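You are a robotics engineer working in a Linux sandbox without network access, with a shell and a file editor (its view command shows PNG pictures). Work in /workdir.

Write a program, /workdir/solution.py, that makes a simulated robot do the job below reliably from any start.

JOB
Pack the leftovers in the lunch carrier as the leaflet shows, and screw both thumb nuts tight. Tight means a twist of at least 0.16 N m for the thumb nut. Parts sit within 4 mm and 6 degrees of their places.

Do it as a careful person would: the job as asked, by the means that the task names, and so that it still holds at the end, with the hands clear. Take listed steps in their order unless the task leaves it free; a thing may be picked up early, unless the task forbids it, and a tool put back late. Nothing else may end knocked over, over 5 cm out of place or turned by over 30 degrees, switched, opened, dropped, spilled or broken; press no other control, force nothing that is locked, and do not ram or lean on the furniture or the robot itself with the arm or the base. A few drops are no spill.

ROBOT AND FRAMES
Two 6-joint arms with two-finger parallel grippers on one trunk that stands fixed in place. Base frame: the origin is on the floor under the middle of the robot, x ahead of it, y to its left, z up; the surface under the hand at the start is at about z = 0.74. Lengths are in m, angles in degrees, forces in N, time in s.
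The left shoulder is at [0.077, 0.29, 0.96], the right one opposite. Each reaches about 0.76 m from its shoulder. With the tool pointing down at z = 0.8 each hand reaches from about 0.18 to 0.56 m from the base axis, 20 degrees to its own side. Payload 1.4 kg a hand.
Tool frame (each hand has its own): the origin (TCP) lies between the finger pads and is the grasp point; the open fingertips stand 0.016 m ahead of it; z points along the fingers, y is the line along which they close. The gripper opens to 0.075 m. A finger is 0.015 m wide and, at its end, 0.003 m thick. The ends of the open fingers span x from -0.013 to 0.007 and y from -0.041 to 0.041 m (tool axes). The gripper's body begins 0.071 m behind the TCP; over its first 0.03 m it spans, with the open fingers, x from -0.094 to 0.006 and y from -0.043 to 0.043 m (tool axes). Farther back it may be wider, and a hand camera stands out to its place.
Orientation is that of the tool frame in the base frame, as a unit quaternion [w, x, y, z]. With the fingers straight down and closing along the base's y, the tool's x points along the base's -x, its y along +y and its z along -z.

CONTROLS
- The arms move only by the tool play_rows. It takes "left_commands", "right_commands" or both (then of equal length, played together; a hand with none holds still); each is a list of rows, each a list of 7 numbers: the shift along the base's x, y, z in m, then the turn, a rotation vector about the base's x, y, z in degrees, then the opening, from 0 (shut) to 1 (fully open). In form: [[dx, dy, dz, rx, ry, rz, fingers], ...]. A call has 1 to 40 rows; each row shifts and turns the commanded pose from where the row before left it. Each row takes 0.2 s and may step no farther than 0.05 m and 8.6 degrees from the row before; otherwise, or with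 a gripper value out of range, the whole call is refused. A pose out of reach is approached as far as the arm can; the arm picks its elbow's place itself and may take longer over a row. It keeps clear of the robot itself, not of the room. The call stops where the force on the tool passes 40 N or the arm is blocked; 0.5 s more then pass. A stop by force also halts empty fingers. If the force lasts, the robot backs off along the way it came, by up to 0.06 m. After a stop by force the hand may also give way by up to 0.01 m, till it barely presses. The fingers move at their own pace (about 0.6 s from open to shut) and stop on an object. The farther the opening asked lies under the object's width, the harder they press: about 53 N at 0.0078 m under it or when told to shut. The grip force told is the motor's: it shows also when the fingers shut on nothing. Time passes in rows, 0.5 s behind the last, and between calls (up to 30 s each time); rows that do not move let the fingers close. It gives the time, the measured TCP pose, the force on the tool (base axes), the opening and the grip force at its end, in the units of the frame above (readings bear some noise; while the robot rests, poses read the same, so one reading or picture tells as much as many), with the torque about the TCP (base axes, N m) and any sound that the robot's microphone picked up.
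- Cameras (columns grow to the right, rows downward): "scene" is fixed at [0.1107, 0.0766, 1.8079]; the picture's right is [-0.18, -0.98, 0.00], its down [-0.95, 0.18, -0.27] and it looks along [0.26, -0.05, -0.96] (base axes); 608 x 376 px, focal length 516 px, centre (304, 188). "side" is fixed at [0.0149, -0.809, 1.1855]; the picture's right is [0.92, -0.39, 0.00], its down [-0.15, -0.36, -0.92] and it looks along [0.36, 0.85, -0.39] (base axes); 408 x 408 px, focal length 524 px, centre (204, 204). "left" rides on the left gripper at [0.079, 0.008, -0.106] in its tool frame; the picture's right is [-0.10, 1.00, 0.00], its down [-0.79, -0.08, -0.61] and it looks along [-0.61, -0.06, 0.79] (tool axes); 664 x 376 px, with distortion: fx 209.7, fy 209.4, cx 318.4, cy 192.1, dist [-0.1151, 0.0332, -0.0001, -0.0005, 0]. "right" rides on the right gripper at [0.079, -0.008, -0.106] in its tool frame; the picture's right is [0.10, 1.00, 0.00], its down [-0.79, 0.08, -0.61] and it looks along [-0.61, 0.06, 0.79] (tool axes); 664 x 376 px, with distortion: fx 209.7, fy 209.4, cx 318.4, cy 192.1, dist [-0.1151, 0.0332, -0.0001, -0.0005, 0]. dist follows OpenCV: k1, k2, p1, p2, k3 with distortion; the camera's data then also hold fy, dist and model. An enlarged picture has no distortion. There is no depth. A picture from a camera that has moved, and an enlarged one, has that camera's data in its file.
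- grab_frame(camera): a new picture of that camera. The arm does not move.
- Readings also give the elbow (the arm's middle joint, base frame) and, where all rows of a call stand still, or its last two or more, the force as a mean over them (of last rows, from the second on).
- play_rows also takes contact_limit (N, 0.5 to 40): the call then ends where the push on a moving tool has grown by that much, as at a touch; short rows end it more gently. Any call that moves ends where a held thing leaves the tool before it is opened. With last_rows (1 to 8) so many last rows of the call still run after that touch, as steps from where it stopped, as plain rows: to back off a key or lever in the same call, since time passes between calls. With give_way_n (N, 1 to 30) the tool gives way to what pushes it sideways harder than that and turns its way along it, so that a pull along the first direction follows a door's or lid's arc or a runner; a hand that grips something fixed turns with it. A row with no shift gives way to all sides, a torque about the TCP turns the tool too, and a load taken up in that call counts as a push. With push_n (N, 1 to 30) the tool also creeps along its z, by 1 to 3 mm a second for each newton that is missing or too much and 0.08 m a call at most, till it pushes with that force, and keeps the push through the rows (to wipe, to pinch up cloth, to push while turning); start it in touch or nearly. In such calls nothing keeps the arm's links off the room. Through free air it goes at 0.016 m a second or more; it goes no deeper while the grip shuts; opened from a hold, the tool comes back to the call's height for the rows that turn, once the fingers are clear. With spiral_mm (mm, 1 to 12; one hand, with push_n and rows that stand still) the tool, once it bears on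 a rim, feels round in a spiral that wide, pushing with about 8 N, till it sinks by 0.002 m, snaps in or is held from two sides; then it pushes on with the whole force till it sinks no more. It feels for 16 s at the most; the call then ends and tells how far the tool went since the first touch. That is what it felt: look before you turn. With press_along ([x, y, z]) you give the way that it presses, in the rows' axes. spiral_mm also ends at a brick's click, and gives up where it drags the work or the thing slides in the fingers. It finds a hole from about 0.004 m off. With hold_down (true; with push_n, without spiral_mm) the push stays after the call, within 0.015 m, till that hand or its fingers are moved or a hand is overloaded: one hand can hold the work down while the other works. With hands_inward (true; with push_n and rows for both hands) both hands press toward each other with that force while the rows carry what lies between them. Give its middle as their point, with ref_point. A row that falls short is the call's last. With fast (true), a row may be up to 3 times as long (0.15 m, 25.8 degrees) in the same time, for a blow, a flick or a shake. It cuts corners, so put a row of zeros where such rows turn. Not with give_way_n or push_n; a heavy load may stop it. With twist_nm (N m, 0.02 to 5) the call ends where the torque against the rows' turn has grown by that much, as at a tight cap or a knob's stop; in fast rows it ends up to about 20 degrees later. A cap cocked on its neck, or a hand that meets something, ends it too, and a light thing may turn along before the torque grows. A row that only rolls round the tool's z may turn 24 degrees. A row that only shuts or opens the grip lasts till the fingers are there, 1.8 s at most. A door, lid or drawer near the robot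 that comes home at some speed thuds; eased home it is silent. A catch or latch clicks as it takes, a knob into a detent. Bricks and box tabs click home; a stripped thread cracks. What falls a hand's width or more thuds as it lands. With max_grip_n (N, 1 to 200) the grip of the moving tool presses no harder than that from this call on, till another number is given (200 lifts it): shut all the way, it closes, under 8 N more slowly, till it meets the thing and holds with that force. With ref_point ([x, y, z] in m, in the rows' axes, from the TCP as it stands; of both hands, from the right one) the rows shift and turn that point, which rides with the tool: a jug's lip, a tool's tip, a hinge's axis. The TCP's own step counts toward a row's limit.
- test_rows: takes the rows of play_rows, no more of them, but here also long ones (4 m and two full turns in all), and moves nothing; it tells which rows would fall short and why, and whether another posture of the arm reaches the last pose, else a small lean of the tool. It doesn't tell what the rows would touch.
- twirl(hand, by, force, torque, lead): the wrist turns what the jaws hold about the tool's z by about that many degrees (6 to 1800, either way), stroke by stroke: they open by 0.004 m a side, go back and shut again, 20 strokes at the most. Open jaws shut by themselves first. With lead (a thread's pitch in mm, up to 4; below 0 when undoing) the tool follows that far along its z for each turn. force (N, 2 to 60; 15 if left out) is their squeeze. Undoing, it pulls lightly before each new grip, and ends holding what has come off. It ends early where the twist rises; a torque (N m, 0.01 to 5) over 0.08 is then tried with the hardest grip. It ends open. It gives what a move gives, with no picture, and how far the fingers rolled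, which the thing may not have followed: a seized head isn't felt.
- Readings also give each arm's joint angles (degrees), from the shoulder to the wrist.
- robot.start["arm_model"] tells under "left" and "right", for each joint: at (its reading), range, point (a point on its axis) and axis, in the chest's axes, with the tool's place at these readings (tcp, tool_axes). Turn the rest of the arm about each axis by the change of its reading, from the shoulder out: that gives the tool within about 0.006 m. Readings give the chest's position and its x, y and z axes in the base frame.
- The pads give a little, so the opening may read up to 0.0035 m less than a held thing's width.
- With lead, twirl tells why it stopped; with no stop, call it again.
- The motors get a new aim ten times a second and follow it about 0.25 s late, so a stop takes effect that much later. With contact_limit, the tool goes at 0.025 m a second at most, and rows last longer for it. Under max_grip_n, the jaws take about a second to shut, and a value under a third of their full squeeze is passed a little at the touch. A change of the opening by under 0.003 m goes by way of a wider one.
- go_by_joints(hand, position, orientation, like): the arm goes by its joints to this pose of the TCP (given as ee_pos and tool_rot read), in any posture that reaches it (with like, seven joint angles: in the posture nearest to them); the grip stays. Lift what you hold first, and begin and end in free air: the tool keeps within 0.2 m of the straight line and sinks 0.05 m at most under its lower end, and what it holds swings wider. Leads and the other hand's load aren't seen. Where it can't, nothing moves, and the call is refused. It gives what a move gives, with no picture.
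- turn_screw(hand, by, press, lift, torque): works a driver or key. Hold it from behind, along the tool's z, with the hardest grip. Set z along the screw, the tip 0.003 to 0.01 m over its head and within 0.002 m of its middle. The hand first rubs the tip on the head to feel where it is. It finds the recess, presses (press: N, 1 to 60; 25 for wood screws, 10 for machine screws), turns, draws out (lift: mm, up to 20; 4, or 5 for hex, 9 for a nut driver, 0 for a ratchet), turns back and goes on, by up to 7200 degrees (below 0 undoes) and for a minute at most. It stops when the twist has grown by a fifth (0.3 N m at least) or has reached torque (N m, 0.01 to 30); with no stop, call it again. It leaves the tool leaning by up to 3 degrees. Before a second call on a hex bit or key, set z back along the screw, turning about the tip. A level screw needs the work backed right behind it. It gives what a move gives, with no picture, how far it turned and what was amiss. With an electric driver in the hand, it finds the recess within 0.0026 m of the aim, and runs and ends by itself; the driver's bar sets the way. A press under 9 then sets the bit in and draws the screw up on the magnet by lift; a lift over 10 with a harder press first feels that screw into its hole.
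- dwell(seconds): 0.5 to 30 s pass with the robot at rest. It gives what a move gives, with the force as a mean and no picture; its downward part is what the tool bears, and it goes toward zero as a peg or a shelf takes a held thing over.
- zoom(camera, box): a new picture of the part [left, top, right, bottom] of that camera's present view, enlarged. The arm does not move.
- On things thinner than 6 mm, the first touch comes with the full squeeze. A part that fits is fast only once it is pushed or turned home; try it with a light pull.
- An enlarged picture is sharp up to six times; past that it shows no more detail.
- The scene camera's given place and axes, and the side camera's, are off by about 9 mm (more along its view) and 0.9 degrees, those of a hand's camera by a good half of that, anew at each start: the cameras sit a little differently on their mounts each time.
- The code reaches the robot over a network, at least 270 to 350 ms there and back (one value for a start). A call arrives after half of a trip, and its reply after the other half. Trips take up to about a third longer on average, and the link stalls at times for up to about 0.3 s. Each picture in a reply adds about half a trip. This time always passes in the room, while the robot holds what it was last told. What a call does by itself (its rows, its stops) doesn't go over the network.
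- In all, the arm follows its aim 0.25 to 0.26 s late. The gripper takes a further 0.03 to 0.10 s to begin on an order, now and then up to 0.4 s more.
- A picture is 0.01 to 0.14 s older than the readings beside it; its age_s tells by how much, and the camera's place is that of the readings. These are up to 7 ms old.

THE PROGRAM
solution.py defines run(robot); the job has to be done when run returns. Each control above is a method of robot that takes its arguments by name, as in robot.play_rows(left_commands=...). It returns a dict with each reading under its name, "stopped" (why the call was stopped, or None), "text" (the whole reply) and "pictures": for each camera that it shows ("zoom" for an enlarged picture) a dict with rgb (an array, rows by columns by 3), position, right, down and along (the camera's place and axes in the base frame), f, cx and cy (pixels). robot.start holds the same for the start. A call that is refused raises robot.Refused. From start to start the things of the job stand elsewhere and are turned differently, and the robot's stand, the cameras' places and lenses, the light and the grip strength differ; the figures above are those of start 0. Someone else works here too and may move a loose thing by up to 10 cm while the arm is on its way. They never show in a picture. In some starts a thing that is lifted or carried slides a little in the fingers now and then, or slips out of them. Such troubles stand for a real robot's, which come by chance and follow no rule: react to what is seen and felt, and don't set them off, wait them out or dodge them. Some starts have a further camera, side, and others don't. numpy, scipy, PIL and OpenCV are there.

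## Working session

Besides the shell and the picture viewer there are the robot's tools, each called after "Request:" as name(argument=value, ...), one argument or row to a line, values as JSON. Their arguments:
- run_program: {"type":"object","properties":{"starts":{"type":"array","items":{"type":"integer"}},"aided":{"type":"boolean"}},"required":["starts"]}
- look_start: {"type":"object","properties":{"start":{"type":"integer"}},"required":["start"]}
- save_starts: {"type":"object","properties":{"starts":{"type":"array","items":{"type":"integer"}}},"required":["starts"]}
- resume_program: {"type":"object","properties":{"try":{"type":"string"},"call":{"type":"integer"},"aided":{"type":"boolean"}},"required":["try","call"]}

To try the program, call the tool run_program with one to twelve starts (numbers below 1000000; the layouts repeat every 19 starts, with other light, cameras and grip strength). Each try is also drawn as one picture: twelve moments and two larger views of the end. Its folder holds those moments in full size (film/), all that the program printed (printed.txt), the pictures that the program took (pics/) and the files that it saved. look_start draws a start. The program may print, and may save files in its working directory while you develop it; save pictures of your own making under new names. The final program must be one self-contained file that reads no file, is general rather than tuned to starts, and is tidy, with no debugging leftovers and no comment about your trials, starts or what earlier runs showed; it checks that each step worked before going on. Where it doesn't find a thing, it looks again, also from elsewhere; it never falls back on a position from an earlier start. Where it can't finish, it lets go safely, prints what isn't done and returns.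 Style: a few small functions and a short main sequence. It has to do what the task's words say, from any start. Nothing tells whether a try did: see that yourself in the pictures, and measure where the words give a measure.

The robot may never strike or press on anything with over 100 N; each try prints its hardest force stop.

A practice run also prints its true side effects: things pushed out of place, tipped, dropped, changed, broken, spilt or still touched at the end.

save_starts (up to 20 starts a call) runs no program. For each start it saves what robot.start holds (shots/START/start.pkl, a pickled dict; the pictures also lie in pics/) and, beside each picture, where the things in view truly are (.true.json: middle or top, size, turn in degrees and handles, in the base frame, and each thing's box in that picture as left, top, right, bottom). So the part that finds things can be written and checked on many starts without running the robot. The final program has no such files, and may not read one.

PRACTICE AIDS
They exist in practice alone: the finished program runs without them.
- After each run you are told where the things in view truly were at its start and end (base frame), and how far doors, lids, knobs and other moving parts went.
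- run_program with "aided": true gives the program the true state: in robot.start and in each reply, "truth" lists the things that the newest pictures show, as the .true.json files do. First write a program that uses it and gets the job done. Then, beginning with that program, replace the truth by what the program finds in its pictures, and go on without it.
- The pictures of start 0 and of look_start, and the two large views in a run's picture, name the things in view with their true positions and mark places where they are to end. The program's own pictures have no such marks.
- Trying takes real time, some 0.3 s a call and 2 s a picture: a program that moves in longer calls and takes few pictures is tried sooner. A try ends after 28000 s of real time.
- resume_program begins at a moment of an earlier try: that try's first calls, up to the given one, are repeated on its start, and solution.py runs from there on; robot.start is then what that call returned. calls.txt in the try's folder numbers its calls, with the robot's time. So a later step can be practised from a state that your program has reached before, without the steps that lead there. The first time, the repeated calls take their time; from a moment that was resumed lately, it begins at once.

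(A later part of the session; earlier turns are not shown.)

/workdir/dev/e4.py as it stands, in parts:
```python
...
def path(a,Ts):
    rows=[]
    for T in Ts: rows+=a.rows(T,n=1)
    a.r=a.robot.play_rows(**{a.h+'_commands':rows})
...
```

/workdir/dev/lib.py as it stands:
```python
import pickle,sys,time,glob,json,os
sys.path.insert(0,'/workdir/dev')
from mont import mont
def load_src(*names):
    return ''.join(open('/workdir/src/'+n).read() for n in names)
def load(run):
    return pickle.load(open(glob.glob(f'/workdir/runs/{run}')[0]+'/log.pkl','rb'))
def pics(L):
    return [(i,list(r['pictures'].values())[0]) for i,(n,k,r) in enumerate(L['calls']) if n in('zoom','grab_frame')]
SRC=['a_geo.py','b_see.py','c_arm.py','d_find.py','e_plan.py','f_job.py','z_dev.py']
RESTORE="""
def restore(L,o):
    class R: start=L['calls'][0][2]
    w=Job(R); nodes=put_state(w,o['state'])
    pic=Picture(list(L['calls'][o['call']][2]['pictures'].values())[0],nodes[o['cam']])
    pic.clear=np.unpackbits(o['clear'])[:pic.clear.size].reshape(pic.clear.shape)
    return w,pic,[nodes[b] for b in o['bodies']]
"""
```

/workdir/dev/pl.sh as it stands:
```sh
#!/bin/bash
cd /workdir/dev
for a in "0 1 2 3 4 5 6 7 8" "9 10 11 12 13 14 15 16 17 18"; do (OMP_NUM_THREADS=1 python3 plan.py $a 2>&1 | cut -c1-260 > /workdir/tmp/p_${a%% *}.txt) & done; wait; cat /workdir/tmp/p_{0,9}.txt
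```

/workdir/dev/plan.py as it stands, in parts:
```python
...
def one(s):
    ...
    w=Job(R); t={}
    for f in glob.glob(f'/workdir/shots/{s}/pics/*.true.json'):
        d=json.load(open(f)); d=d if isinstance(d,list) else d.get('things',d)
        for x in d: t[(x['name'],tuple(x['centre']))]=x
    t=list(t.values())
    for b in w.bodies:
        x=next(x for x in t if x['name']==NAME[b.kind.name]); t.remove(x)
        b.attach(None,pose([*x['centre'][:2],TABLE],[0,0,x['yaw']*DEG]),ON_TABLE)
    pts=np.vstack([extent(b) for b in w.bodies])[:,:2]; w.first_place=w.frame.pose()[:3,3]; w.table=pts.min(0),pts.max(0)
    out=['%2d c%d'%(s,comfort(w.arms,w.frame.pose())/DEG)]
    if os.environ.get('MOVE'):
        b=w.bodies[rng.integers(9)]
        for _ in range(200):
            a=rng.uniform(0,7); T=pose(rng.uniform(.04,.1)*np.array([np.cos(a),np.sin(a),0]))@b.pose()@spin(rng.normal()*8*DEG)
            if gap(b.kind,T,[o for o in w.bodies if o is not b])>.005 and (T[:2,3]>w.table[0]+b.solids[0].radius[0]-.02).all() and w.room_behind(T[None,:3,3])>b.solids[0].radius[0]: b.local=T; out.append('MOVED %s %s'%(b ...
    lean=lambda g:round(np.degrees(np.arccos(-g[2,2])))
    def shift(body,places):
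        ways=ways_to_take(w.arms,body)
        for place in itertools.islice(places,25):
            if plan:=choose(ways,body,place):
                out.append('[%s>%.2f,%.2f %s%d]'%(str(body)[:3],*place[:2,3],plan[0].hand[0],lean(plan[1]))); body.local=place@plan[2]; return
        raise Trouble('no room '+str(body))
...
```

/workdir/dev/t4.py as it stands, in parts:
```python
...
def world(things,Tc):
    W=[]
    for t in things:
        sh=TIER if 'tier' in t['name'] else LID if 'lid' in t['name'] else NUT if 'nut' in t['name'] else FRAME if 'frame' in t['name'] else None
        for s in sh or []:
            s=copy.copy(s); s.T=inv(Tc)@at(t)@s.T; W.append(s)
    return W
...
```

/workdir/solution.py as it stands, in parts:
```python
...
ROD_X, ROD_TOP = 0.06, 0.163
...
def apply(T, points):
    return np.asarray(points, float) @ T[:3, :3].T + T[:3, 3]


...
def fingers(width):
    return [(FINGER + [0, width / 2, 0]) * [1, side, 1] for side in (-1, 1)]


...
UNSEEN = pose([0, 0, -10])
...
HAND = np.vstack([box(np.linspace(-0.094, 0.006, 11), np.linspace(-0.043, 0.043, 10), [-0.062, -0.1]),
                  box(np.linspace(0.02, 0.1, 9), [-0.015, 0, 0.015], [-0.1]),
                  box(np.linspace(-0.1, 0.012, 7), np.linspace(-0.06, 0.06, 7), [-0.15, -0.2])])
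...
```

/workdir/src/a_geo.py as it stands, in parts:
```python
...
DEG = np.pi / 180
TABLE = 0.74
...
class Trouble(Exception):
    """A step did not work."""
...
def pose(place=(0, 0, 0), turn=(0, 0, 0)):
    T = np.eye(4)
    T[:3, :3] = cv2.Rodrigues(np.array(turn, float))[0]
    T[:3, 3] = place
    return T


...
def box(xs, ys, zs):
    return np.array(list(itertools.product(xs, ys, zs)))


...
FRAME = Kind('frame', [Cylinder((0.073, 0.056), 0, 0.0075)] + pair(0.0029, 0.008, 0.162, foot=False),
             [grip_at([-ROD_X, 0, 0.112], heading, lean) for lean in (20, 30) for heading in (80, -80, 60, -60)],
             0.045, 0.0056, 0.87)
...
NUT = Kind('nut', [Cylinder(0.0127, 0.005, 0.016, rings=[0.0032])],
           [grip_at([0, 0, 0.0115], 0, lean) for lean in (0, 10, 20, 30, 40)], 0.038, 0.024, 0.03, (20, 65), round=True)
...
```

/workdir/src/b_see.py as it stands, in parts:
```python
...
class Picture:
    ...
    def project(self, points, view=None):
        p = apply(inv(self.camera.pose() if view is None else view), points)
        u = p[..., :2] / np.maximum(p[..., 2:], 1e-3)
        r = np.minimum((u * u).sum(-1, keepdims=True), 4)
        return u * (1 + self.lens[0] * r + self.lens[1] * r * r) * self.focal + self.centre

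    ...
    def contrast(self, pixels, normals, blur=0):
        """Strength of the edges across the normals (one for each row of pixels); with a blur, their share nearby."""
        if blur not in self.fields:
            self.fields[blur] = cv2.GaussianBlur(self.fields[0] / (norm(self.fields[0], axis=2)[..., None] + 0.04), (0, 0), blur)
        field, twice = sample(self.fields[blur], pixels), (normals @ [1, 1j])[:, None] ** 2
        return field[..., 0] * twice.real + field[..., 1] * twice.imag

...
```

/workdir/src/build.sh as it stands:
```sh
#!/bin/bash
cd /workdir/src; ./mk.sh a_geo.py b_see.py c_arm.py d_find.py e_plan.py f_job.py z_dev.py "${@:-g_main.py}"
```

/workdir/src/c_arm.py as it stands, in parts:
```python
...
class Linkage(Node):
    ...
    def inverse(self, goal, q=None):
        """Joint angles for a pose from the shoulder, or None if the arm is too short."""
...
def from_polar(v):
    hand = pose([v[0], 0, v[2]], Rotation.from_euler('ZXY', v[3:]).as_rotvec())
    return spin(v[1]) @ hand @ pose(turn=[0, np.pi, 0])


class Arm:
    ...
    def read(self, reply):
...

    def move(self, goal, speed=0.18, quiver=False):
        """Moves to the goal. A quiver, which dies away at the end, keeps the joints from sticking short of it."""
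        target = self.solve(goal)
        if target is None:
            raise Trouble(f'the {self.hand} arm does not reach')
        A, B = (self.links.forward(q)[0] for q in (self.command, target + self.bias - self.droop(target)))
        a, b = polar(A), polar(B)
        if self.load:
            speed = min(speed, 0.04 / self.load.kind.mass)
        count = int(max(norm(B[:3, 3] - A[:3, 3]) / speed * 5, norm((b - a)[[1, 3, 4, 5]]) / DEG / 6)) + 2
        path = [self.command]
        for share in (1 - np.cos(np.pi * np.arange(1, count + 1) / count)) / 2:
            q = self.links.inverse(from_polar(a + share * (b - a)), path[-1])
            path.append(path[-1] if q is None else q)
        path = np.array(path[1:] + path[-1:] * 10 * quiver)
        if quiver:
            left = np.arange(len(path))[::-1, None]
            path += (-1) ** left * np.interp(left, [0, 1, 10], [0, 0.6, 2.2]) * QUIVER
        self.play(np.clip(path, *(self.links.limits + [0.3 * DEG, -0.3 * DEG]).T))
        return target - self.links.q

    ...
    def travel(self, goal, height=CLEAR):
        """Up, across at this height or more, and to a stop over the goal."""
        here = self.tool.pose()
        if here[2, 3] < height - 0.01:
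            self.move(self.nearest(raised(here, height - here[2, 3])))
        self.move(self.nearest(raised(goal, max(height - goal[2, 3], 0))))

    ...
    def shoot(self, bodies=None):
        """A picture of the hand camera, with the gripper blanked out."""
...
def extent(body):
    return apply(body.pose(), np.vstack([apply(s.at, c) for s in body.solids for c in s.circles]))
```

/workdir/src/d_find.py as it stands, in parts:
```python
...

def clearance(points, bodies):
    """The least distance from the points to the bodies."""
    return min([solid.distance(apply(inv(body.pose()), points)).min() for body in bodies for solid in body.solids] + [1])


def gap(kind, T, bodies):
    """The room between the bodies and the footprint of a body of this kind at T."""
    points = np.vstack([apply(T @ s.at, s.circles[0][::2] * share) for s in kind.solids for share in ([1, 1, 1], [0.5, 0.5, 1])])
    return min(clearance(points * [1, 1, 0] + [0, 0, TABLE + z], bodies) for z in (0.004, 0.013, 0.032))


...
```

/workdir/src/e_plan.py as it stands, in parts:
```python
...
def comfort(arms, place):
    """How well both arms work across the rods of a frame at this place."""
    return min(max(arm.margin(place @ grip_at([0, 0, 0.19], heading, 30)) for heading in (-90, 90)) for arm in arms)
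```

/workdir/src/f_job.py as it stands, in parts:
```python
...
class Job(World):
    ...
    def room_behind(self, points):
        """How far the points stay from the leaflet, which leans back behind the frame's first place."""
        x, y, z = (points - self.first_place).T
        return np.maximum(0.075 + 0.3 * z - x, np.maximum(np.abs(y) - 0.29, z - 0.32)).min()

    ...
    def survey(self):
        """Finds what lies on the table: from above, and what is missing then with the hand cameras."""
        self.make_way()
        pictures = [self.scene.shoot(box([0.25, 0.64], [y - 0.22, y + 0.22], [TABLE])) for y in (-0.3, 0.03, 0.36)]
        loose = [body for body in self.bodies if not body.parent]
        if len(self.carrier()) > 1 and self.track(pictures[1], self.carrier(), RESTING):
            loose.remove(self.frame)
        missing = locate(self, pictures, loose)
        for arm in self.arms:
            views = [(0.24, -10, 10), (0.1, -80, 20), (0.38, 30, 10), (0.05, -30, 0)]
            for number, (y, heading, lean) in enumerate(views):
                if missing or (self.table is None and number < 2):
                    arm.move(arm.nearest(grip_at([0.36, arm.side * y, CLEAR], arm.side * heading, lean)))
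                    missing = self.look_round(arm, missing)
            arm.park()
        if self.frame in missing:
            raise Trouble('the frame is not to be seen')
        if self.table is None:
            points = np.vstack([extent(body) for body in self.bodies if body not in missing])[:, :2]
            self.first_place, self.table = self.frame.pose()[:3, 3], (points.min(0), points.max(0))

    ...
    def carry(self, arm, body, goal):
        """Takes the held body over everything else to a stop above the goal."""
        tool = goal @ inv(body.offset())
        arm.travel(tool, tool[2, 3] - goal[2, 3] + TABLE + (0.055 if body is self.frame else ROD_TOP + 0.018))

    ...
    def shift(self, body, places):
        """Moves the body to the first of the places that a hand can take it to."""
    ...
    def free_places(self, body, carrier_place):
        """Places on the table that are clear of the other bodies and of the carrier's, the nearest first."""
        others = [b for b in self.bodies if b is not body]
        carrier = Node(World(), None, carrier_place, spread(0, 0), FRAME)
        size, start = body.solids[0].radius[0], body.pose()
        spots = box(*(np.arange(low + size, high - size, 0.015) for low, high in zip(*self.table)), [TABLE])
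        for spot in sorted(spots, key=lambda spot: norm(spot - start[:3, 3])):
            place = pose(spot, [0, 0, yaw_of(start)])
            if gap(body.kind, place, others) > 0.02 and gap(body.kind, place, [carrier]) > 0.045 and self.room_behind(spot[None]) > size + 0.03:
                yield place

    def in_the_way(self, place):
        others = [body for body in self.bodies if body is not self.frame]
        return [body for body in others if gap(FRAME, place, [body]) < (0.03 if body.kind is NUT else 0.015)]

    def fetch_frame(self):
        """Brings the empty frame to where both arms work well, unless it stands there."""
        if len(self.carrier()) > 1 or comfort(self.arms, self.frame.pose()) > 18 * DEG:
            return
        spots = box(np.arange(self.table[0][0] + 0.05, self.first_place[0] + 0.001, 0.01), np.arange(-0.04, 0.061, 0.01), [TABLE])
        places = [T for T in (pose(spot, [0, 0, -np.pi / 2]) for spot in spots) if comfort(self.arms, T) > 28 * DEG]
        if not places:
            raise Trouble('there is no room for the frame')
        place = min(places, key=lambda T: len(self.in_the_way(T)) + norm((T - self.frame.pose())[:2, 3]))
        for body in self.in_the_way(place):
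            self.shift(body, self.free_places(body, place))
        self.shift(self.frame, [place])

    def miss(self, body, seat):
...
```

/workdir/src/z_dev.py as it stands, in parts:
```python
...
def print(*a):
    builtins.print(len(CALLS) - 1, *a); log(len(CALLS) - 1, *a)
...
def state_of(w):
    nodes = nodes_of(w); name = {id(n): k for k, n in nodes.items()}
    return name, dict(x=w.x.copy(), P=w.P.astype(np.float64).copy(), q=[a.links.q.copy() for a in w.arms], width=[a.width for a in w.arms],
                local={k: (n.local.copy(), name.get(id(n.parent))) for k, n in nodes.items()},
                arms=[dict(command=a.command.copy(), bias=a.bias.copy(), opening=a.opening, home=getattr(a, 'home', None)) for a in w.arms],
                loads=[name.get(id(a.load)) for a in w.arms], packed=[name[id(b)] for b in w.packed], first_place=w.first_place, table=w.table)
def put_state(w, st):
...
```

View /workdir/tmp/a.png

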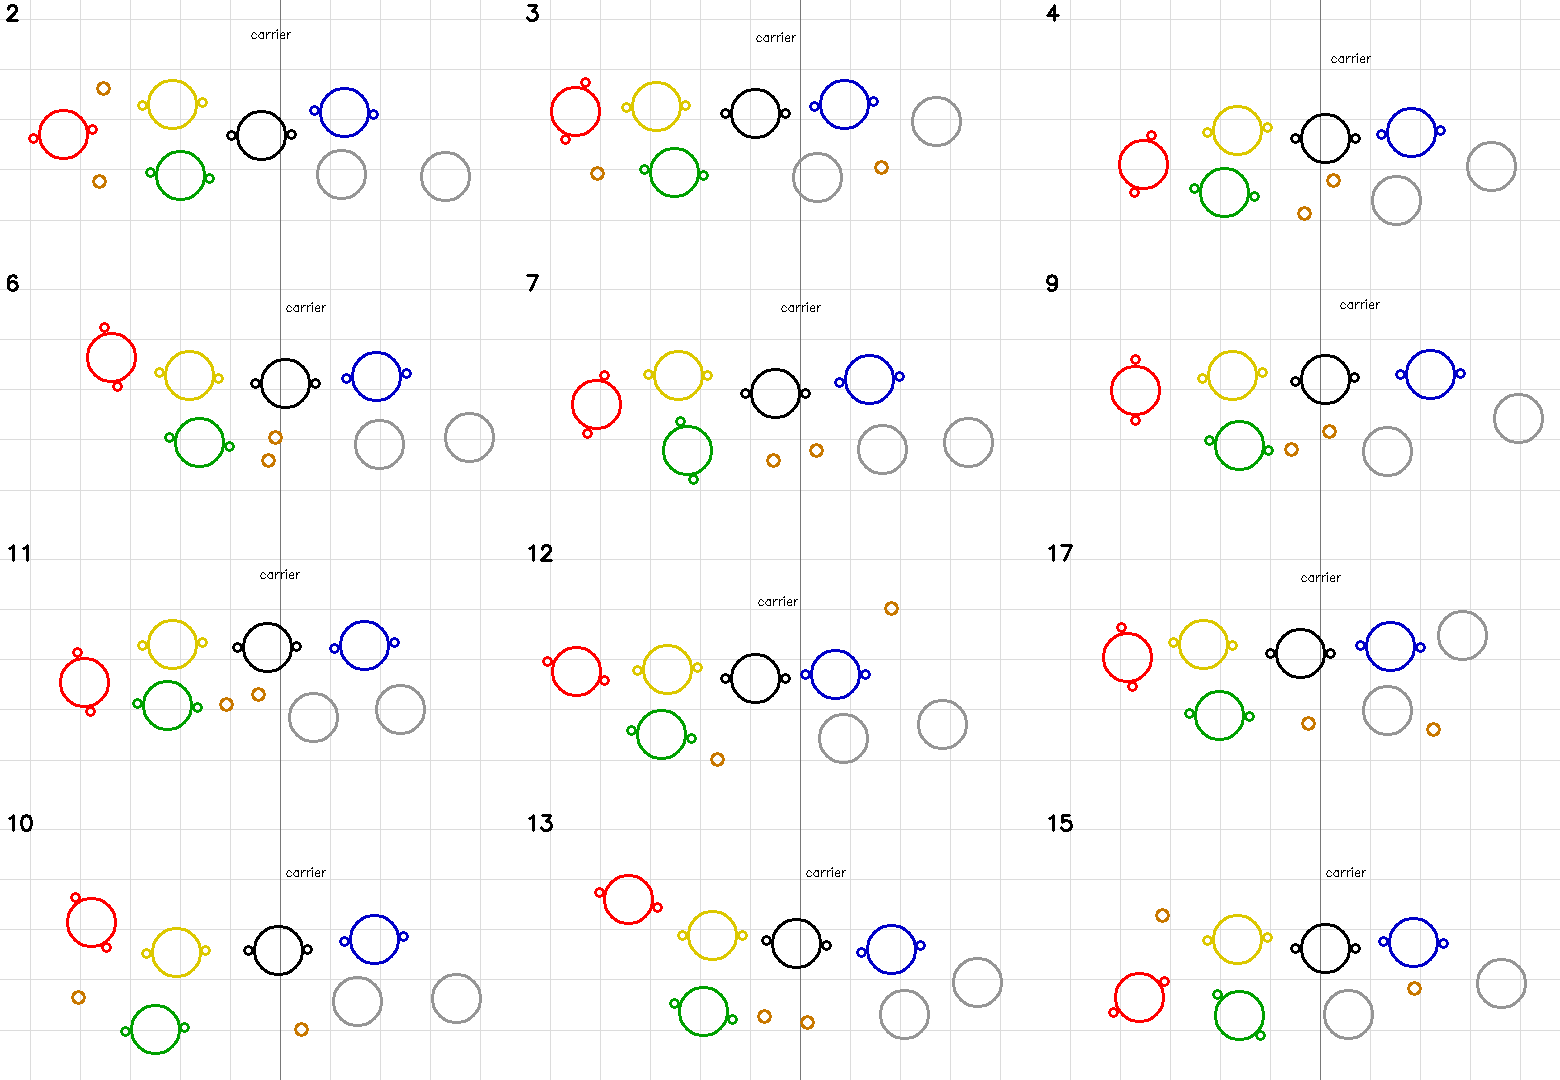

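```bash
cd /workdir/dev; python3 - <<'E'
from lib import *
for s in range(19):
    t={}
    for f in glob.glob(f'/workdir/shots/{s}/pics/*.true.json'):
        d=json.load(open(f)); d=d if isinstance(d,list) else d.get('things',d)
        for x in d: t[x['name']]=x
    l=[v for k,v in t.items() if 'leaf' in k][0]; f=t['carrier frame']
    print(s,f['centre'][:2],f['yaw'],{k:v for k,v in l.items() if k not in('name','box')}, round(l['centre'][1]-f['centre'][1],3))
E
```

```text
0 [0.464, -0.01] -90.0 {'centre': [0.613, -0.014, 0.888], 'size': [0.42, 0.115, 0.296], 'yaw': -89.0, 'tilt': 0, 'foot_top_z': [0.74, 1.036]} -0.004
1 [0.473, -0.009] -91.0 {'centre': [0.613, -0.024, 0.888], 'size': [0.42, 0.115, 0.296], 'yaw': -91.0, 'tilt': 0, 'foot_top_z': [0.74, 1.036]} -0.015
2 [0.47, 0.037] -89.0 {'centre': [0.664, 0.06, 0.888], 'size': [0.42, 0.115, 0.296], 'yaw': -89.0, 'tilt': 0, 'foot_top_z': [0.74, 1.036]} 0.023
3 [0.514, 0.09] -90.0 {'centre': [0.658, 0.09, 0.888], 'size': [0.42, 0.115, 0.296], 'yaw': -90.0, 'tilt': 0, 'foot_top_z': [0.74, 1.036]} 0.0
4 [0.464, -0.01] -90.0 {'centre': [0.616, -0.021, 0.888], 'size': [0.42, 0.115, 0.296], 'yaw': -90.0, 'tilt': 0, 'foot_top_z': [0.74, 1.036]} -0.011
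5 [0.464, -0.01] -90.0 {'centre': [0.608, -0.01, 0.888], 'size': [0.42, 0.115, 0.296], 'yaw': -90.0, 'tilt': 0, 'foot_top_z': [0.74, 1.036]} 0.0
6 [0.514, -0.01] -90.0 {'centre': [0.658, -0.01, 0.888], 'size': [0.42, 0.115, 0.296], 'yaw': -90.0, 'tilt': 0, 'foot_top_z': [0.74, 1.036]} 0.0
7 [0.493, 0.05] -90.0 {'centre': [0.658, 0.04, 0.888], 'size': [0.42, 0.115, 0.296], 'yaw': -90.0, 'tilt': 0, 'foot_top_z': [0.74, 1.036]} -0.01
8 [0.464, -0.01] -90.0 {'centre': [0.611, 0.061, 0.888], 'size': [0.42, 0.115, 0.296], 'yaw': -90.0, 'tilt': 0, 'foot_top_z': [0.74, 1.036]} 0.071
9 [0.521, -0.01] -87.0 {'centre': [0.663, -0.039, 0.888], 'size': [0.42, 0.115, 0.296], 'yaw': -89.0, 'tilt': 0, 'foot_top_z': [0.74, 1.036]} -0.029
10 [0.46, 0.004] -89.0 {'centre': [0.608, -0.01, 0.888], 'size': [0.42, 0.115, 0.296], 'yaw': -90.0, 'tilt': 0, 'foot_top_z': [0.74, 1.036]} -0.014
11 [0.526, 0.026] -89.0 {'centre': [0.664, 0.041, 0.888], 'size': [0.42, 0.115, 0.296], 'yaw': -91.0, 'tilt': 0, 'foot_top_z': [0.74, 1.036]} 0.015
12 [0.464, 0.09] -90.0 {'centre': [0.61, 0.086, 0.888], 'size': [0.42, 0.115, 0.296], 'yaw': -90.0, 'tilt': 0, 'foot_top_z': [0.74, 1.036]} -0.004
13 [0.474, 0.007] -94.0 {'centre': [0.608, -0.01, 0.888], 'size': [0.42, 0.115, 0.296], 'yaw': -90.0, 'tilt': 0, 'foot_top_z': [0.74, 1.036]} -0.017
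14 [0.464, -0.01] -90.0 {'centre': [0.608, -0.01, 0.888], 'size': [0.42, 0.115, 0.296], 'yaw': -90.0, 'tilt': 0, 'foot_top_z': [0.74, 1.036]} 0.0
15 [0.464, -0.01] -90.0 {'centre': [0.608, -0.01, 0.888], 'size': [0.42, 0.115, 0.296], 'yaw': -90.0, 'tilt': 0, 'foot_top_z': [0.74, 1.036]} 0.0
16 [0.462, -0.024] -93.0 {'centre': [0.617, 0.007, 0.888], 'size': [0.42, 0.115, 0.296], 'yaw': -90.0, 'tilt': 0, 'foot_top_z': [0.74, 1.036]} 0.031
17 [0.514, 0.04] -90.0 {'centre': [0.658, 0.04, 0.888], 'size': [0.42, 0.115, 0.296], 'yaw': -90.0, 'tilt': 0, 'foot_top_z': [0.74, 1.036]} 0.0
18 [0.464, -0.01] -90.0 {'centre': [0.608, -0.01, 0.888], 'size': [0.42, 0.115, 0.296], 'yaw': -90.0, 'tilt': 0, 'foot_top_z': [0.74, 1.036]} 0.0
```

View /workdir/shots/12/pics/000_scene.png

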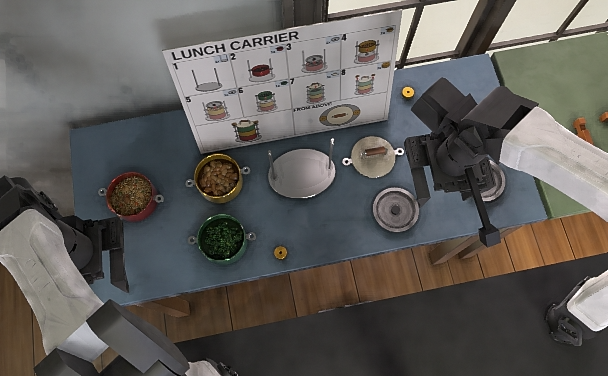

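```bash
cd /workdir/src; python3 - <<'E'
s=open('d_find.py').read()
s=s.replace('''def clearance(points, bodies):''','''def find_leaflet(picture, frame):
    """The middle of the foot of the leaflet, which leans back somewhere behind the frame."""
    corners = np.array([[0, -0.21, 0], [0, 0.21, 0], [0.11, 0.21, 0.296], [0.11, -0.21, 0.296]])
    sides = np.roll(corners, -1, 0) - corners
    edges = (corners + np.linspace(0.02, 0.98, 30)[:, None, None] * sides).reshape(-1, 3)
    places = frame[:3, 3] + box(np.arange(0.05, 0.2, 0.003), np.arange(-0.15, 0.15, 0.003), [0])
    along = picture.project(places.mean(0) + edges + np.tile(sides, (30, 1)) / 100) - picture.project(places.mean(0) + edges)
    normals = along[:, ::-1] * [1, -1] / norm(along, axis=1)[:, None]
    return places[picture.contrast(picture.project(edges[:, None] + places), normals, 1.5).sum(0).argmax()]


def clearance(points, bodies):''')
open('d_find.py','w').write(s)
E
cd ../dev; cat > t21.py <<'E'
from lib import *
exec(load_src(*SRC))
for s in sorted(map(int,os.listdir('/workdir/shots'))):
    st=pickle.load(open(f'/workdir/shots/{s}/start.pkl','rb'))
    class R: start=st
    w=Job(R); t={}
    for f in glob.glob(f'/workdir/shots/{s}/pics/*.true.json'):
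        d=json.load(open(f)); d=d if isinstance(d,list) else d.get('things',d)
        for x in d: t[x['name']]=x
    l=[v for k,v in t.items() if 'leaf' in k][0]; f=t['carrier frame']
    p=find_leaflet(w.scene.whole,pose([*f['centre'][:2],TABLE]))
    builtins.print(s,np.round((p-l['centre'])[:2]*1000+[57.5,0]),end='; ')
E
python3 t21.py
```

```text
0 [ 4. 10.]; 1 [4. 0.]; 2 [-32. -11.]; 3 [-9.  3.]; 4 [-38.  -1.]; 5 [-27.  -9.]; 6 [-24.   3.]; 7 [-24.   7.]; 8 [-12.  13.]; 9 [-13.  -4.]; 10 [-22.   8.]; 11 [-30.   9.]; 12 [-38.   7.]; 13 [-5. 14.]; 14 [6. 3.]; 15 [-18.   0.]; 16 [-35.  -7.]; 17 [-3. -6.]; 18 [6. 0.]; 
```

```bash
cd /workdir/dev; cat > t21.py <<'E'
from lib import *
exec(load_src(*SRC))
ims=[]
for s in (0,4,12,16):
    st=pickle.load(open(f'/workdir/shots/{s}/start.pkl','rb'))
    class R: start=st
    w=Job(R); t={}
    for f in glob.glob(f'/workdir/shots/{s}/pics/*.true.json'):
        d=json.load(open(f)); d=d if isinstance(d,list) else d.get('things',d)
        for x in d: t[x['name']]=x
    l=[v for k,v in t.items() if 'leaf' in k][0]; f=t['carrier frame']
    p=find_leaflet(w.scene.whole,pose([*f['centre'][:2],TABLE]))
    corners = np.array([[0, -0.21, 0], [0, 0.21, 0], [0.11, 0.21, 0.296], [0.11, -0.21, 0.296]])
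    im=cv2.resize(w.scene.whole.rgb[:,:,::-1],None,fx=2,fy=2)
    for q,c in ((p,(0,0,255)),(np.array([l['centre'][0]-.0575,l['centre'][1],TABLE]),(0,200,0))):
        cv2.polylines(im,[(2*w.scene.whole.project(q+corners)).astype(np.int32)],True,c,1)
    ims.append(im[:400,250:950])
cv2.imwrite('/workdir/tmp/a.png',np.vstack([np.hstack(ims[:2]),np.hstack(ims[2:])]))
E
python3 t21.py
```

```text
(no output)
```

View /workdir/tmp/a.png

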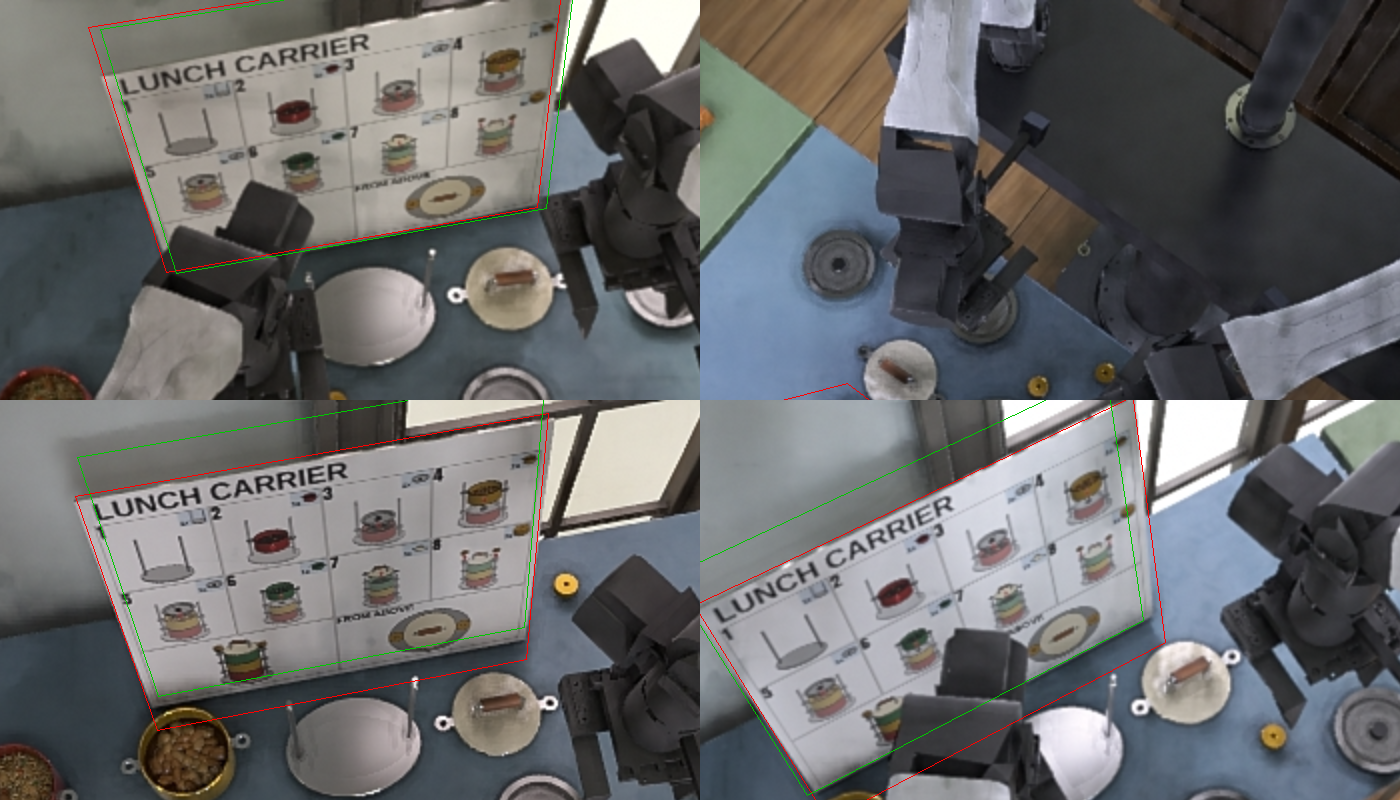

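```bash
cd /workdir/dev; cat > t21.py <<'E'
from lib import *
for top in ('0.065','0.075','0.085'):
  exec(load_src(*SRC).replace('[0.11, ','[%s, '%top))
  for s in sorted(map(int,os.listdir('/workdir/shots'))):
    st=pickle.load(open(f'/workdir/shots/{s}/start.pkl','rb'))
    class R: start=st
    w=Job(R); t={}
    for f in glob.glob(f'/workdir/shots/{s}/pics/*.true.json'):
        d=json.load(open(f)); d=d if isinstance(d,list) else d.get('things',d)
        for x in d: t[x['name']]=x
    l=[v for k,v in t.items() if 'leaf' in k][0]; f=t['carrier frame']
    p=find_leaflet(w.scene.whole,pose([*f['centre'][:2],TABLE]))
    builtins.print(s,np.round((p-l['centre'])[:2]*1000+[57.5,0]).astype(int),end='; ')
  builtins.print()
E
python3 t21.py; python3 - <<'E'
import cv2,numpy as np
ims=[cv2.resize(cv2.imread(f'/workdir/shots/{s}/pics/000_scene.png'),(330,220)) for s in range(19)]+[np.zeros((220,330,3),np.uint8)]
cv2.imwrite('/workdir/tmp/a.png',np.vstack([np.hstack(ims[i:i+5]) for i in range(0,20,5)]))
E
```

```text
0 [7 7]; 1 [ 7 -3]; 2 [  0 -11]; 3 [ -6 -15]; 4 [4 2]; 5 [ 3 -9]; 6 [3 3]; 7 [-3 10]; 8 [-3 13]; 9 [-7 -1]; 10 [2 5]; 11 [ 0 15]; 12 [1 7]; 13 [-2 14]; 14 [12  3]; 15 [-9  0]; 16 [ 7 -7]; 17 [ 0 -6]; 18 [12  0]; 
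0 [-2  7]; 1 [ 4 -3]; 2 [ 0 -2]; 3 [ -9 -18]; 4 [-5  2]; 5 [-6 -9]; 6 [-6  3]; 7 [-3  7]; 8 [-9 13]; 9 [-13  -1]; 10 [-4  5]; 11 [ 3 21]; 12 [-8  7]; 13 [-8 14]; 14 [6 3]; 15 [-15   0]; 16 [-2 -7]; 17 [-6 -6]; 18 [6 0]; 
0 [ 7 10]; 1 [28  0]; 2 [ -8 -11]; 3 [-15 -15]; 4 [-11   2]; 5 [-6 -9]; 6 [-15   6]; 7 [-6  7]; 8 [-12  13]; 9 [-13  -1]; 10 [-13   8]; 11 [-3 21]; 12 [-17   7]; 13 [-5 14]; 14 [9 3]; 15 [-24   3]; 16 [-11  -7]; 17 [-6 -6]; 18 [6 0]; 
```

View /workdir/tmp/a.png

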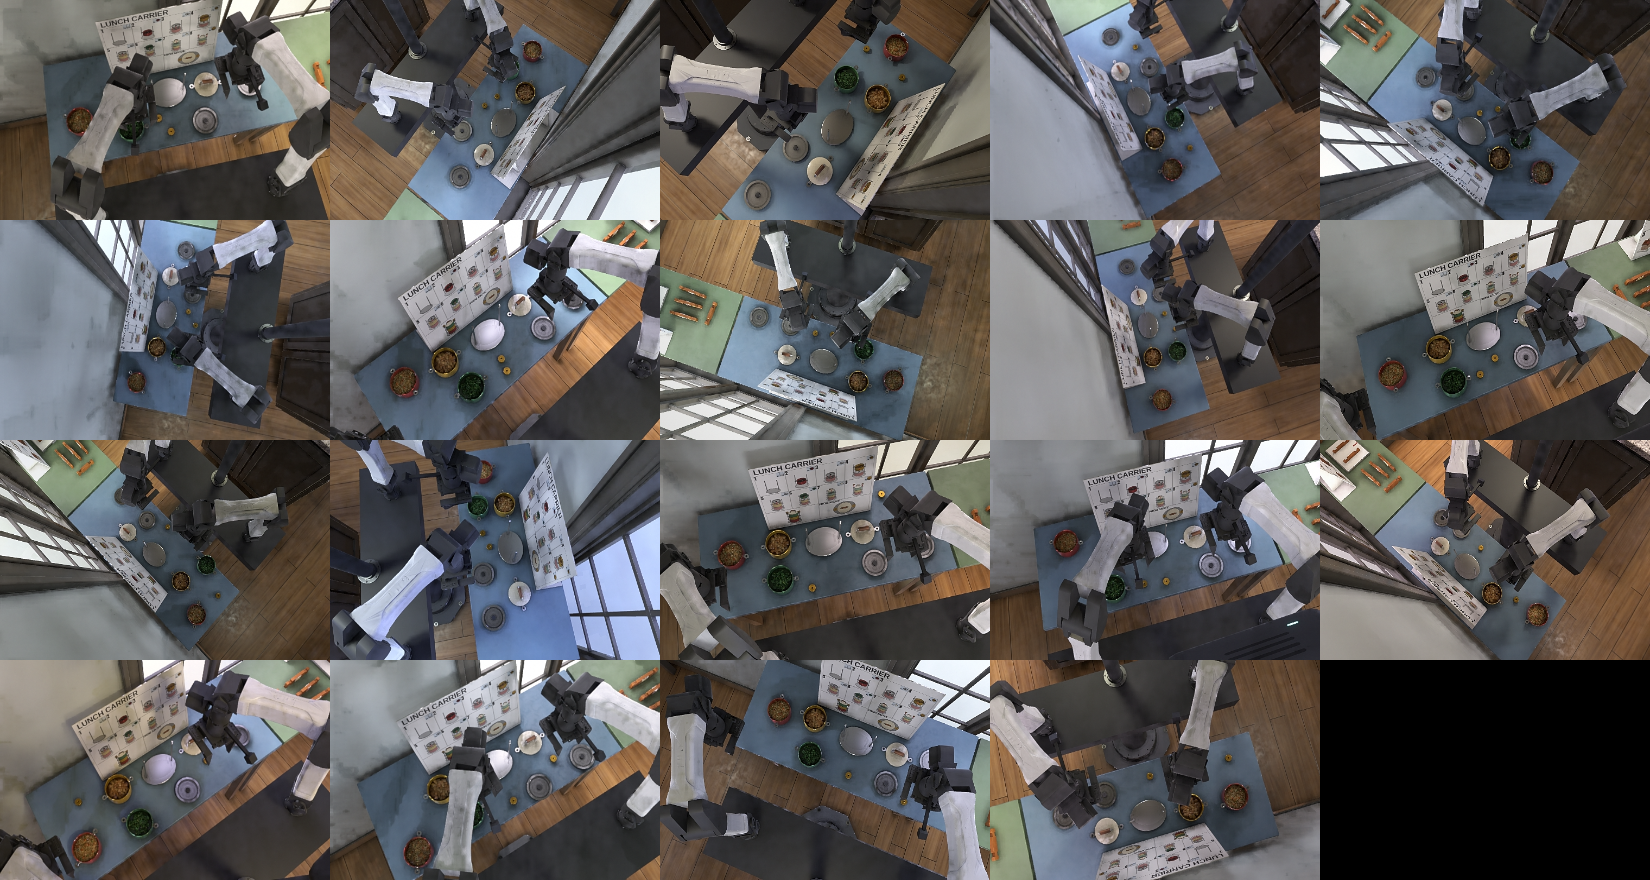

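```bash
cd /workdir/src; python3 - <<'E'
s=open('d_find.py').read()
s=s.replace("[0.11, 0.21, 0.296], [0.11, -0.21, 0.296]","[0.068, 0.21, 0.296], [0.068, -0.21, 0.296]")
open('d_find.py','w').write(s)
s=open('f_job.py').read()
s=s.replace('''        """How far the points stay from the leaflet, which leans back behind the frame's first place."""
        x, y, z = (points - self.first_place).T
        return np.maximum(0.075 + 0.3 * z - x, np.maximum(np.abs(y) - 0.29, z - 0.32)).min()''','''        """How far the points stay from the leaflet."""
        x, y, z = (points - self.leaflet).T
        return np.maximum(0.23 * z - x, np.maximum(np.abs(y) - 0.21, z - 0.3)).min() - 0.006''')
s=s.replace("self.first_place, self.table = self.frame.pose()[:3, 3], (points.min(0), points.max(0))","self.leaflet, self.table = find_leaflet(self.scene.shoot(), self.frame.pose()), (points.min(0), points.max(0))")
s=s.replace("self.first_place[0] + 0.001","self.leaflet[0] - 0.085").replace("first_place","leaflet")
open('f_job.py','w').write(s)
s=open('z_dev.py').read().replace("first_place","leaflet"); open('z_dev.py','w').write(s)
s=open('../dev/plan.py').read()
s=s.replace("w.first_place=w.frame.pose()[:3,3];","w.leaflet=np.array([*next(x for x in t if 'leaf' in x['name'])['centre'][:2],TABLE])-[.0575,0,0];")
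open('../dev/plan.py','w').write(s)
E
cd ../dev; cat > t22.py <<'E'
from plan import *
st=pickle.load(open(f'/workdir/shots/3/start.pkl','rb'))
class R: start=st
w=Job(R)
ys=np.arange(0.12,-.1,-.02)
builtins.print('    ',np.round(ys*100).astype(int))
for x in np.arange(.53,.3,-.02):
    builtins.print('%.2f'%x,np.array([int(max(comfort(w.arms,pose([x,y,TABLE],[0,0,-np.pi/2]))/DEG,-9)) for y in ys]))
E
python3 t22.py; python3 plan.py 3 12 2 4 | cut -c1-250
```

```text
     [12 10  8  6  4  2  0 -2 -4 -6 -8]
0.53 [-9 -9 -9 -9 -9 -9 11 -9 -9 -9 -9]
0.51 [-9 -9 -9 -9 -9 14 26 15 -9 -9 -9]
0.49 [-9 -9 -9 -9 15 27 31 27 16 -9 -9]
0.47 [-9 -9 -9 15 26 30 34 30 26 15 -9]
0.45 [-9 -9 12 24 29 33 36 33 29 24 12]
0.43 [-9  5 22 27 31 34 37 34 31 27 22]
0.41 [-9 19 25 29 32 36 38 36 33 29 25]
0.39 [12 21 26 30 33 36 39 36 34 30 26]
0.37 [17 23 28 31 34 37 39 37 34 31 28]
0.35 [19 24 28 32 34 37 39 37 34 32 28]
0.33 [20 25 29 32 34 37 39 37 34 32 29]
0.31 [21 25 29 32 34 36 38 36 34 32 29]
 3 c-180 !! no room lid 4s
12 c-180 [fra>0.41,0.06 l20] r:l20/10,11 l:l10/10,8 y:l20/10,11 l:r30/11,10 g:l20/10,10 c:r30/11,10 n:l10/11,8 n:r40/10,7 S:l30 h0/0.6 S:r30 h105/0.6 11s
 2 c27 r:l20/10,11 l:l20/10,8 y:l20/10,10 l:r30/11,10 g:l20/10,10 c:r40/11,10 n:l20/11,8 n:l30/11,7 S:l30 h0/0.6 S:r30 h91/0.6 9s
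 4 c33 r:l20/11,10 l:r20/11,8 y:l10/10,10 l:r20/11,10 g:l20/10,10 c:r30/10,10 n:l40/5,7 n:r20/11,8 S:l30 h0/0.6 S:r30 h90/0.6 9s
```

```bash
cd /workdir/dev; sed -e "s/        ways=ways_to_take(w.arms,body)/        ways=ways_to_take(w.arms,body); places=list(places); builtins.print(body,w.table,[(x[2].hand) for x in ways],len(places),[np.round(p[:2,3],2).tolist() for p in places[:30]])/" plan.py > plan2.py; python3 plan2.py 3 | cut -c1-900
```

```text
lid (array([ 0.33802205, -0.31999544]), array([0.58340309, 0.49699998])) ['left', 'left', 'left', 'left', 'left', 'right', 'right', 'right', 'right', 'right'] 0 []
 3 c-180 !! no room lid 4s
```

```bash
cd /workdir/src; python3 - <<'E'
s=open('f_job.py').read()
s=s.replace("""            if gap(body.kind, place, others) > 0.02 and gap(body.kind, place, [carrier]) > 0.045 and self.room_behind(spot[None]) > size + 0.03:""",
"""            if gap(body.kind, place, others + [carrier]) > berth(body) + 0.003 and self.room_behind(spot[None]) > size + 0.03:""")
s=s.replace("""        others = [body for body in self.bodies if body is not self.frame]
        return [body for body in others if gap(FRAME, place, [body]) < (0.03 if body.kind is NUT else 0.015)]""",
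"""        return [body for body in self.bodies if body is not self.frame and gap(FRAME, place, [body]) < berth(body)]""")
s=s.replace("""        places = [T for T in (pose(spot, [0, 0, -np.pi / 2]) for spot in spots) if comfort(self.arms, T) > 28 * DEG]
        if not places:
            raise Trouble('there is no room for the frame')
        place = min(places, key=lambda T: len(self.in_the_way(T)) + norm((T - self.frame.pose())[:2, 3]))
        for body in self.in_the_way(place):
            self.shift(body, self.free_places(body, place))
        self.shift(self.frame, [place])
""","""        places = [T for T in (pose(spot, [0, 0, -np.pi / 2]) for spot in spots) if comfort(self.arms, T) > 26 * DEG]
        for place in sorted(places, key=lambda T: len(self.in_the_way(T)) + norm((T - self.frame.pose())[:2, 3])):
            if all(next(self.free_places(body, place), None) is not None for body in self.in_the_way(place)):
                for body in self.in_the_way(place):
                    self.shift(body, self.free_places(body, place))
                return self.shift(self.frame, [place])
        raise Trouble('there is no room for the frame')
""")
open('f_job.py','w').write(s)
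s=open('e_plan.py').read()
s+='''

def berth(body):
    """The free room that the fingers need round a body on the table."""
    return 0.035 if body.kind is NUT else 0.015
'''
open('e_plan.py','w').write(s)
E
cd ../dev; python3 plan.py 3 7 9 11 12 17 | cut -c1-250; MOVE=1 SEED=1 ./pl.sh
```

```text
 3 c-180 [lid>0.39,-0.08 r10] [fra>0.47,0.04 l20] r:l20/11,11 l:l20/11,8 y:l20/10,10 l:r30/11,10 g:l20/10,10 c:r40/10,10 n:l30/10,7 n:l30/11,7 S:l30 h0/0.6 S:r30 h90/0.6 13s
 7 c1 [fra>0.48,0.03 l20] r:l20/11,10 l:l20/10,8 y:l20/10,10 l:r30/11,10 g:l20/11,10 c:r40/10,10 n:l20/11,7 n:r30/11,7 S:l30 h0/0.6 S:r30 h90/0.6 12s
 9 c9 [nut>0.40,-0.01 r10] [fra>0.51,0.00 l20] r:l20/11,10 l:l30/11,8 y:l20/10,10 l:r30/11,10 g:l30/10,10 c:r40/10,7 n:l30/11,7 n:r30/9,7 S:l38 h0/0.6 S:r38 h90/0.6 14s
11 c-180 [nut>0.40,0.04 l10] [fra>0.51,0.00 l20] r:l20/11,10 l:l30/11,8 y:l20/7,10 l:r30/11,10 g:l30/10,10 c:r40/10,8 n:l30/11,7 n:r30/11,7 S:l38 h0/0.6 S:r38 h90/0.6 14s
12 c-180 [fra>0.41,0.06 l20] r:l20/10,11 l:l10/10,8 y:l20/10,11 l:r30/11,10 g:l20/10,10 c:r30/11,10 n:l10/11,8 n:r40/10,7 S:l30 h0/0.6 S:r30 h105/0.6 10s
17 c-180 [fra>0.49,0.02 l20] r:l20/11,10 l:l20/10,8 y:l20/10,10 l:r30/11,10 g:l20/11,10 c:r40/10,10 n:l20/11,7 n:r30/11,7 S:l30 h0/0.6 S:r30 h90/0.6 12s
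 0 c33 MOVED lid [ 0.37 -0.12] r:l20/11,10 l:r20/11,8 y:l20/9,10 l:r20/11,10 g:l20/11,10 c:r30/11,10 n:l20/9,7 n:r20/11,8 S:l30 h0/0.6 S:r30 h90/0.6 9s
 1 c33 MOVED lid [ 0.37 -0.22] r:l20/11,10 l:r20/11,8 y:l20/11,10 l:r30/11,11 g:l20/10,10 c:r30/10,10 n:l20/11,7 n:r20/11,7 S:l30 h-1/0.6 S:r30 h89/0.6 10s
 2 c27 MOVED lid [ 0.42 -0.17] r:l20/10,11 l:r20/11,8 y:l20/10,10 l:r30/11,10 g:l20/10,10 c:r40/11,10 n:l20/11,8 n:l30/11,7 S:l30 h0/0.6 S:r30 h91/0.6 9s
 3 c-180 MOVED nut [0.35 0.37] [lid>0.39,-0.08 r10] [fra>0.47,0.04 l20] r:l20/11,11 l:l20/11,8 y:l20/10,10 l:r30/11,10 g:l20/10,10 c:r40/10,10 n:l30/10,7 n:l30/10,7 S:l30 h0/0.6 S:r30 h90/0.6 14s
 4 c33 MOVED green tier [0.33 0.14] r:l20/11,10 l:r20/11,8 y:l20/11,10 l:r20/11,10 g:l20/10,10 c:r30/10,10 n:l40/5,7 n:r20/11,8 S:l30 h0/0.6 S:r30 h90/0.6 9s
 5 c33 MOVED nut [0.34 0.09] r:l20/11,10 l:r20/11,8 y:l20/8,10 l:r30/11,11 g:l20/10,10 c:r30/10,10 n:l20/11,7 n:r20/11,8 S:l30 h0/0.6 S:r30 h90/0.6 10s
 6 c18 MOVED frame [ 0.47 -0.04] r:l20/11,10 l:r20/11,8 y:l20/10,10 l:r30/11,11 g:r20/10,10 c:r30/10,10 n:l40/3,7 n:r20/11,8 S:l30 h2/0.4 S:r30 h92/0.6 12s
 7 c1 MOVED nut [0.35 0.11] [fra>0.48,0.03 l20] r:l20/11,10 l:l20/10,8 y:l20/10,10 l:r30/11,10 g:l20/11,10 c:r40/10,10 n:l20/11,7 n:r30/11,7 S:l30 h0/0.6 S:r30 h90/0.6 17s
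 8 c33 MOVED nut [ 0.41 -0.11] r:l20/11,10 l:r20/11,8 y:l20/11,10 l:r30/11,11 g:l20/10,10 c:r30/10,10 n:l20/11,7 n:r20/9,8 S:l30 h0/0.6 S:r30 h90/0.6 11s
 9 c9 MOVED lid [ 0.42 -0.12] [nut>0.40,-0.01 r10] [fra>0.51,0.00 l20] r:l20/11,10 l:l30/11,8 y:l20/10,10 l:r30/11,10 g:l30/10,10 c:r40/10,7 n:l30/11,7 n:r30/9,7 S:l38 h0/0.6 S:r38 h90/0.6 14s
10 c35 MOVED lid [ 0.29 -0.14] r:l20/11,11 l:l20/11,8 y:l20/11,10 l:r30/11,11 g:l20/10,10 c:r30/10,10 n:l20/11,8 n:l40/11,7 S:l30 h0/0.6 S:r30 h91/0.6 9s
11 c-180 MOVED nut [0.38 0.01] [fra>0.51,0.00 l20] r:l20/11,10 l:l30/11,8 y:l20/7,10 l:r30/11,10 g:l30/10,10 c:r40/10,8 n:l30/11,7 n:r30/11,7 S:l38 h0/0.6 S:r38 h90/0.6 13s
12 c-180 MOVED frame [0.43 0.15] [fra>0.41,0.06 l20] r:l20/10,11 l:l10/10,8 y:l20/10,11 l:r30/11,10 g:l20/10,10 c:r30/11,10 n:l10/11,8 n:r40/10,7 S:l30 h0/0.6 S:r30 h105/0.6 12s
13 c30 MOVED cover [ 0.44 -0.12] r:l10/6,10 l:r20/11,8 y:l20/11,10 l:r30/11,10 g:l20/10,10 c:r40/10,10 n:l20/11,7 n:r20/11,7 S:l30 h-4/0.6 S:r30 h85/0.6 10s
14 c33 MOVED cover [ 0.48 -0.28] r:l20/11,10 l:r20/11,8 y:l20/11,10 l:r30/11,11 g:l20/10,10 c:r30/10,10 n:l20/11,7 n:l40/11,7 S:l30 h0/0.6 S:r30 h90/0.6 11s
15 c33 MOVED lid [ 0.33 -0.11] r:l20/10,10 l:r20/11,8 y:l20/11,10 l:r20/11,10 g:l20/10,10 c:r30/10,10 n:l30/10,7 n:l40/11,7 S:l30 h0/0.6 S:r30 h90/0.6 12s
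16 c32 MOVED nut [0.32 0.07] r:l20/10,10 l:r20/11,8 y:l20/10,10 l:r20/10,10 g:l20/10,10 c:r30/10,10 n:l20/11,7 n:r20/11,8 S:l30 h-3/0.6 S:r30 h102/0.6 11s
17 c-180 MOVED frame [0.46 0.09] [fra>0.48,0.03 l20] r:l20/11,10 l:l20/10,8 y:l20/10,10 l:r30/11,10 g:l20/11,10 c:r40/10,10 n:l20/10,7 n:r30/11,7 S:l30 h0/0.6 S:r30 h90/0.6 15s
18 c33 MOVED nut [0.38 0.4 ] r:l20/11,10 l:r20/11,8 y:l20/11,10 l:r20/11,10 g:l20/10,10 c:r30/10,10 n:l20/11,7 n:l40/11,7 S:l30 h0/0.6 S:r30 h90/0.6 11s
```

```bash
cd /workdir/src; python3 - <<'E'
s=open('f_job.py').read()
s=s.replace("key=lambda T: len(self.in_the_way(T)) + norm((T - self.frame.pose())[:2, 3])):","key=lambda T: len(self.in_the_way(T)) + norm((T - self.frame.pose())[:2, 3]) - comfort(self.arms, T) / 2):")
s=s.replace("""        arm.travel(tool, tool[2, 3] - goal[2, 3] + TABLE + (0.055 if body is self.frame else ROD_TOP + 0.018))""",
"""        top = max(extent(other)[:, 2].max() for other in self.bodies if other is not body)
        arm.travel(tool, tool[2, 3] - goal[2, 3] + top + 0.018)""")
s=s.replace("self.frame, self.packed, self.leaflet, self.table = self.bodies[6], [], None, None","self.frame, self.packed, self.leaflet, self.table = self.bodies[6], [], UNSEEN[:3, 3], None")
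open('f_job.py','w').write(s)
s=open('c_arm.py').read()
s=s.replace("""        for share in (1 - np.cos(np.pi * np.arange(1, count + 1) / count)) / 2:
            q = self.links.inverse(from_polar(a + share * (b - a)), path[-1])
""","""        for T in self.route(a, b, (1 - np.cos(np.pi * np.arange(count + 1) / count)) / 2)[1:]:
            q = self.links.inverse(T, path[-1])
""")
s=s.replace('''    def move(self, goal''','''    def route(self, a, b, shares):
        """Poses on an arc round the shoulder, bent inward as far as hand and load need to pass the leaflet."""
        points = np.vstack([HAND, *fingers(self.opening)] + ([apply(inv(self.tool.pose()), extent(self.load))] if self.load else []))
        for bend in np.arange(0, 0.16, 0.025):
            poses = [from_polar(a + share * (b - a) - np.eye(6)[0] * bend * np.sin(np.pi * share)) for share in shares]
            rooms = [self.world.room_behind(apply(self.links.mount @ T, points)) for T in poses]
            if min(rooms) > min(rooms[0], rooms[-1], 0.03) - 0.005:
                break
        return poses

    def move(self, goal''')
open('c_arm.py','w').write(s)
E
./build.sh; cd ..; python3 -m pyflakes solution.py 2>&1 | head; wc -l solution.py
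```

```text
python3.13: No module named pyflakes
1188 solution.py
```

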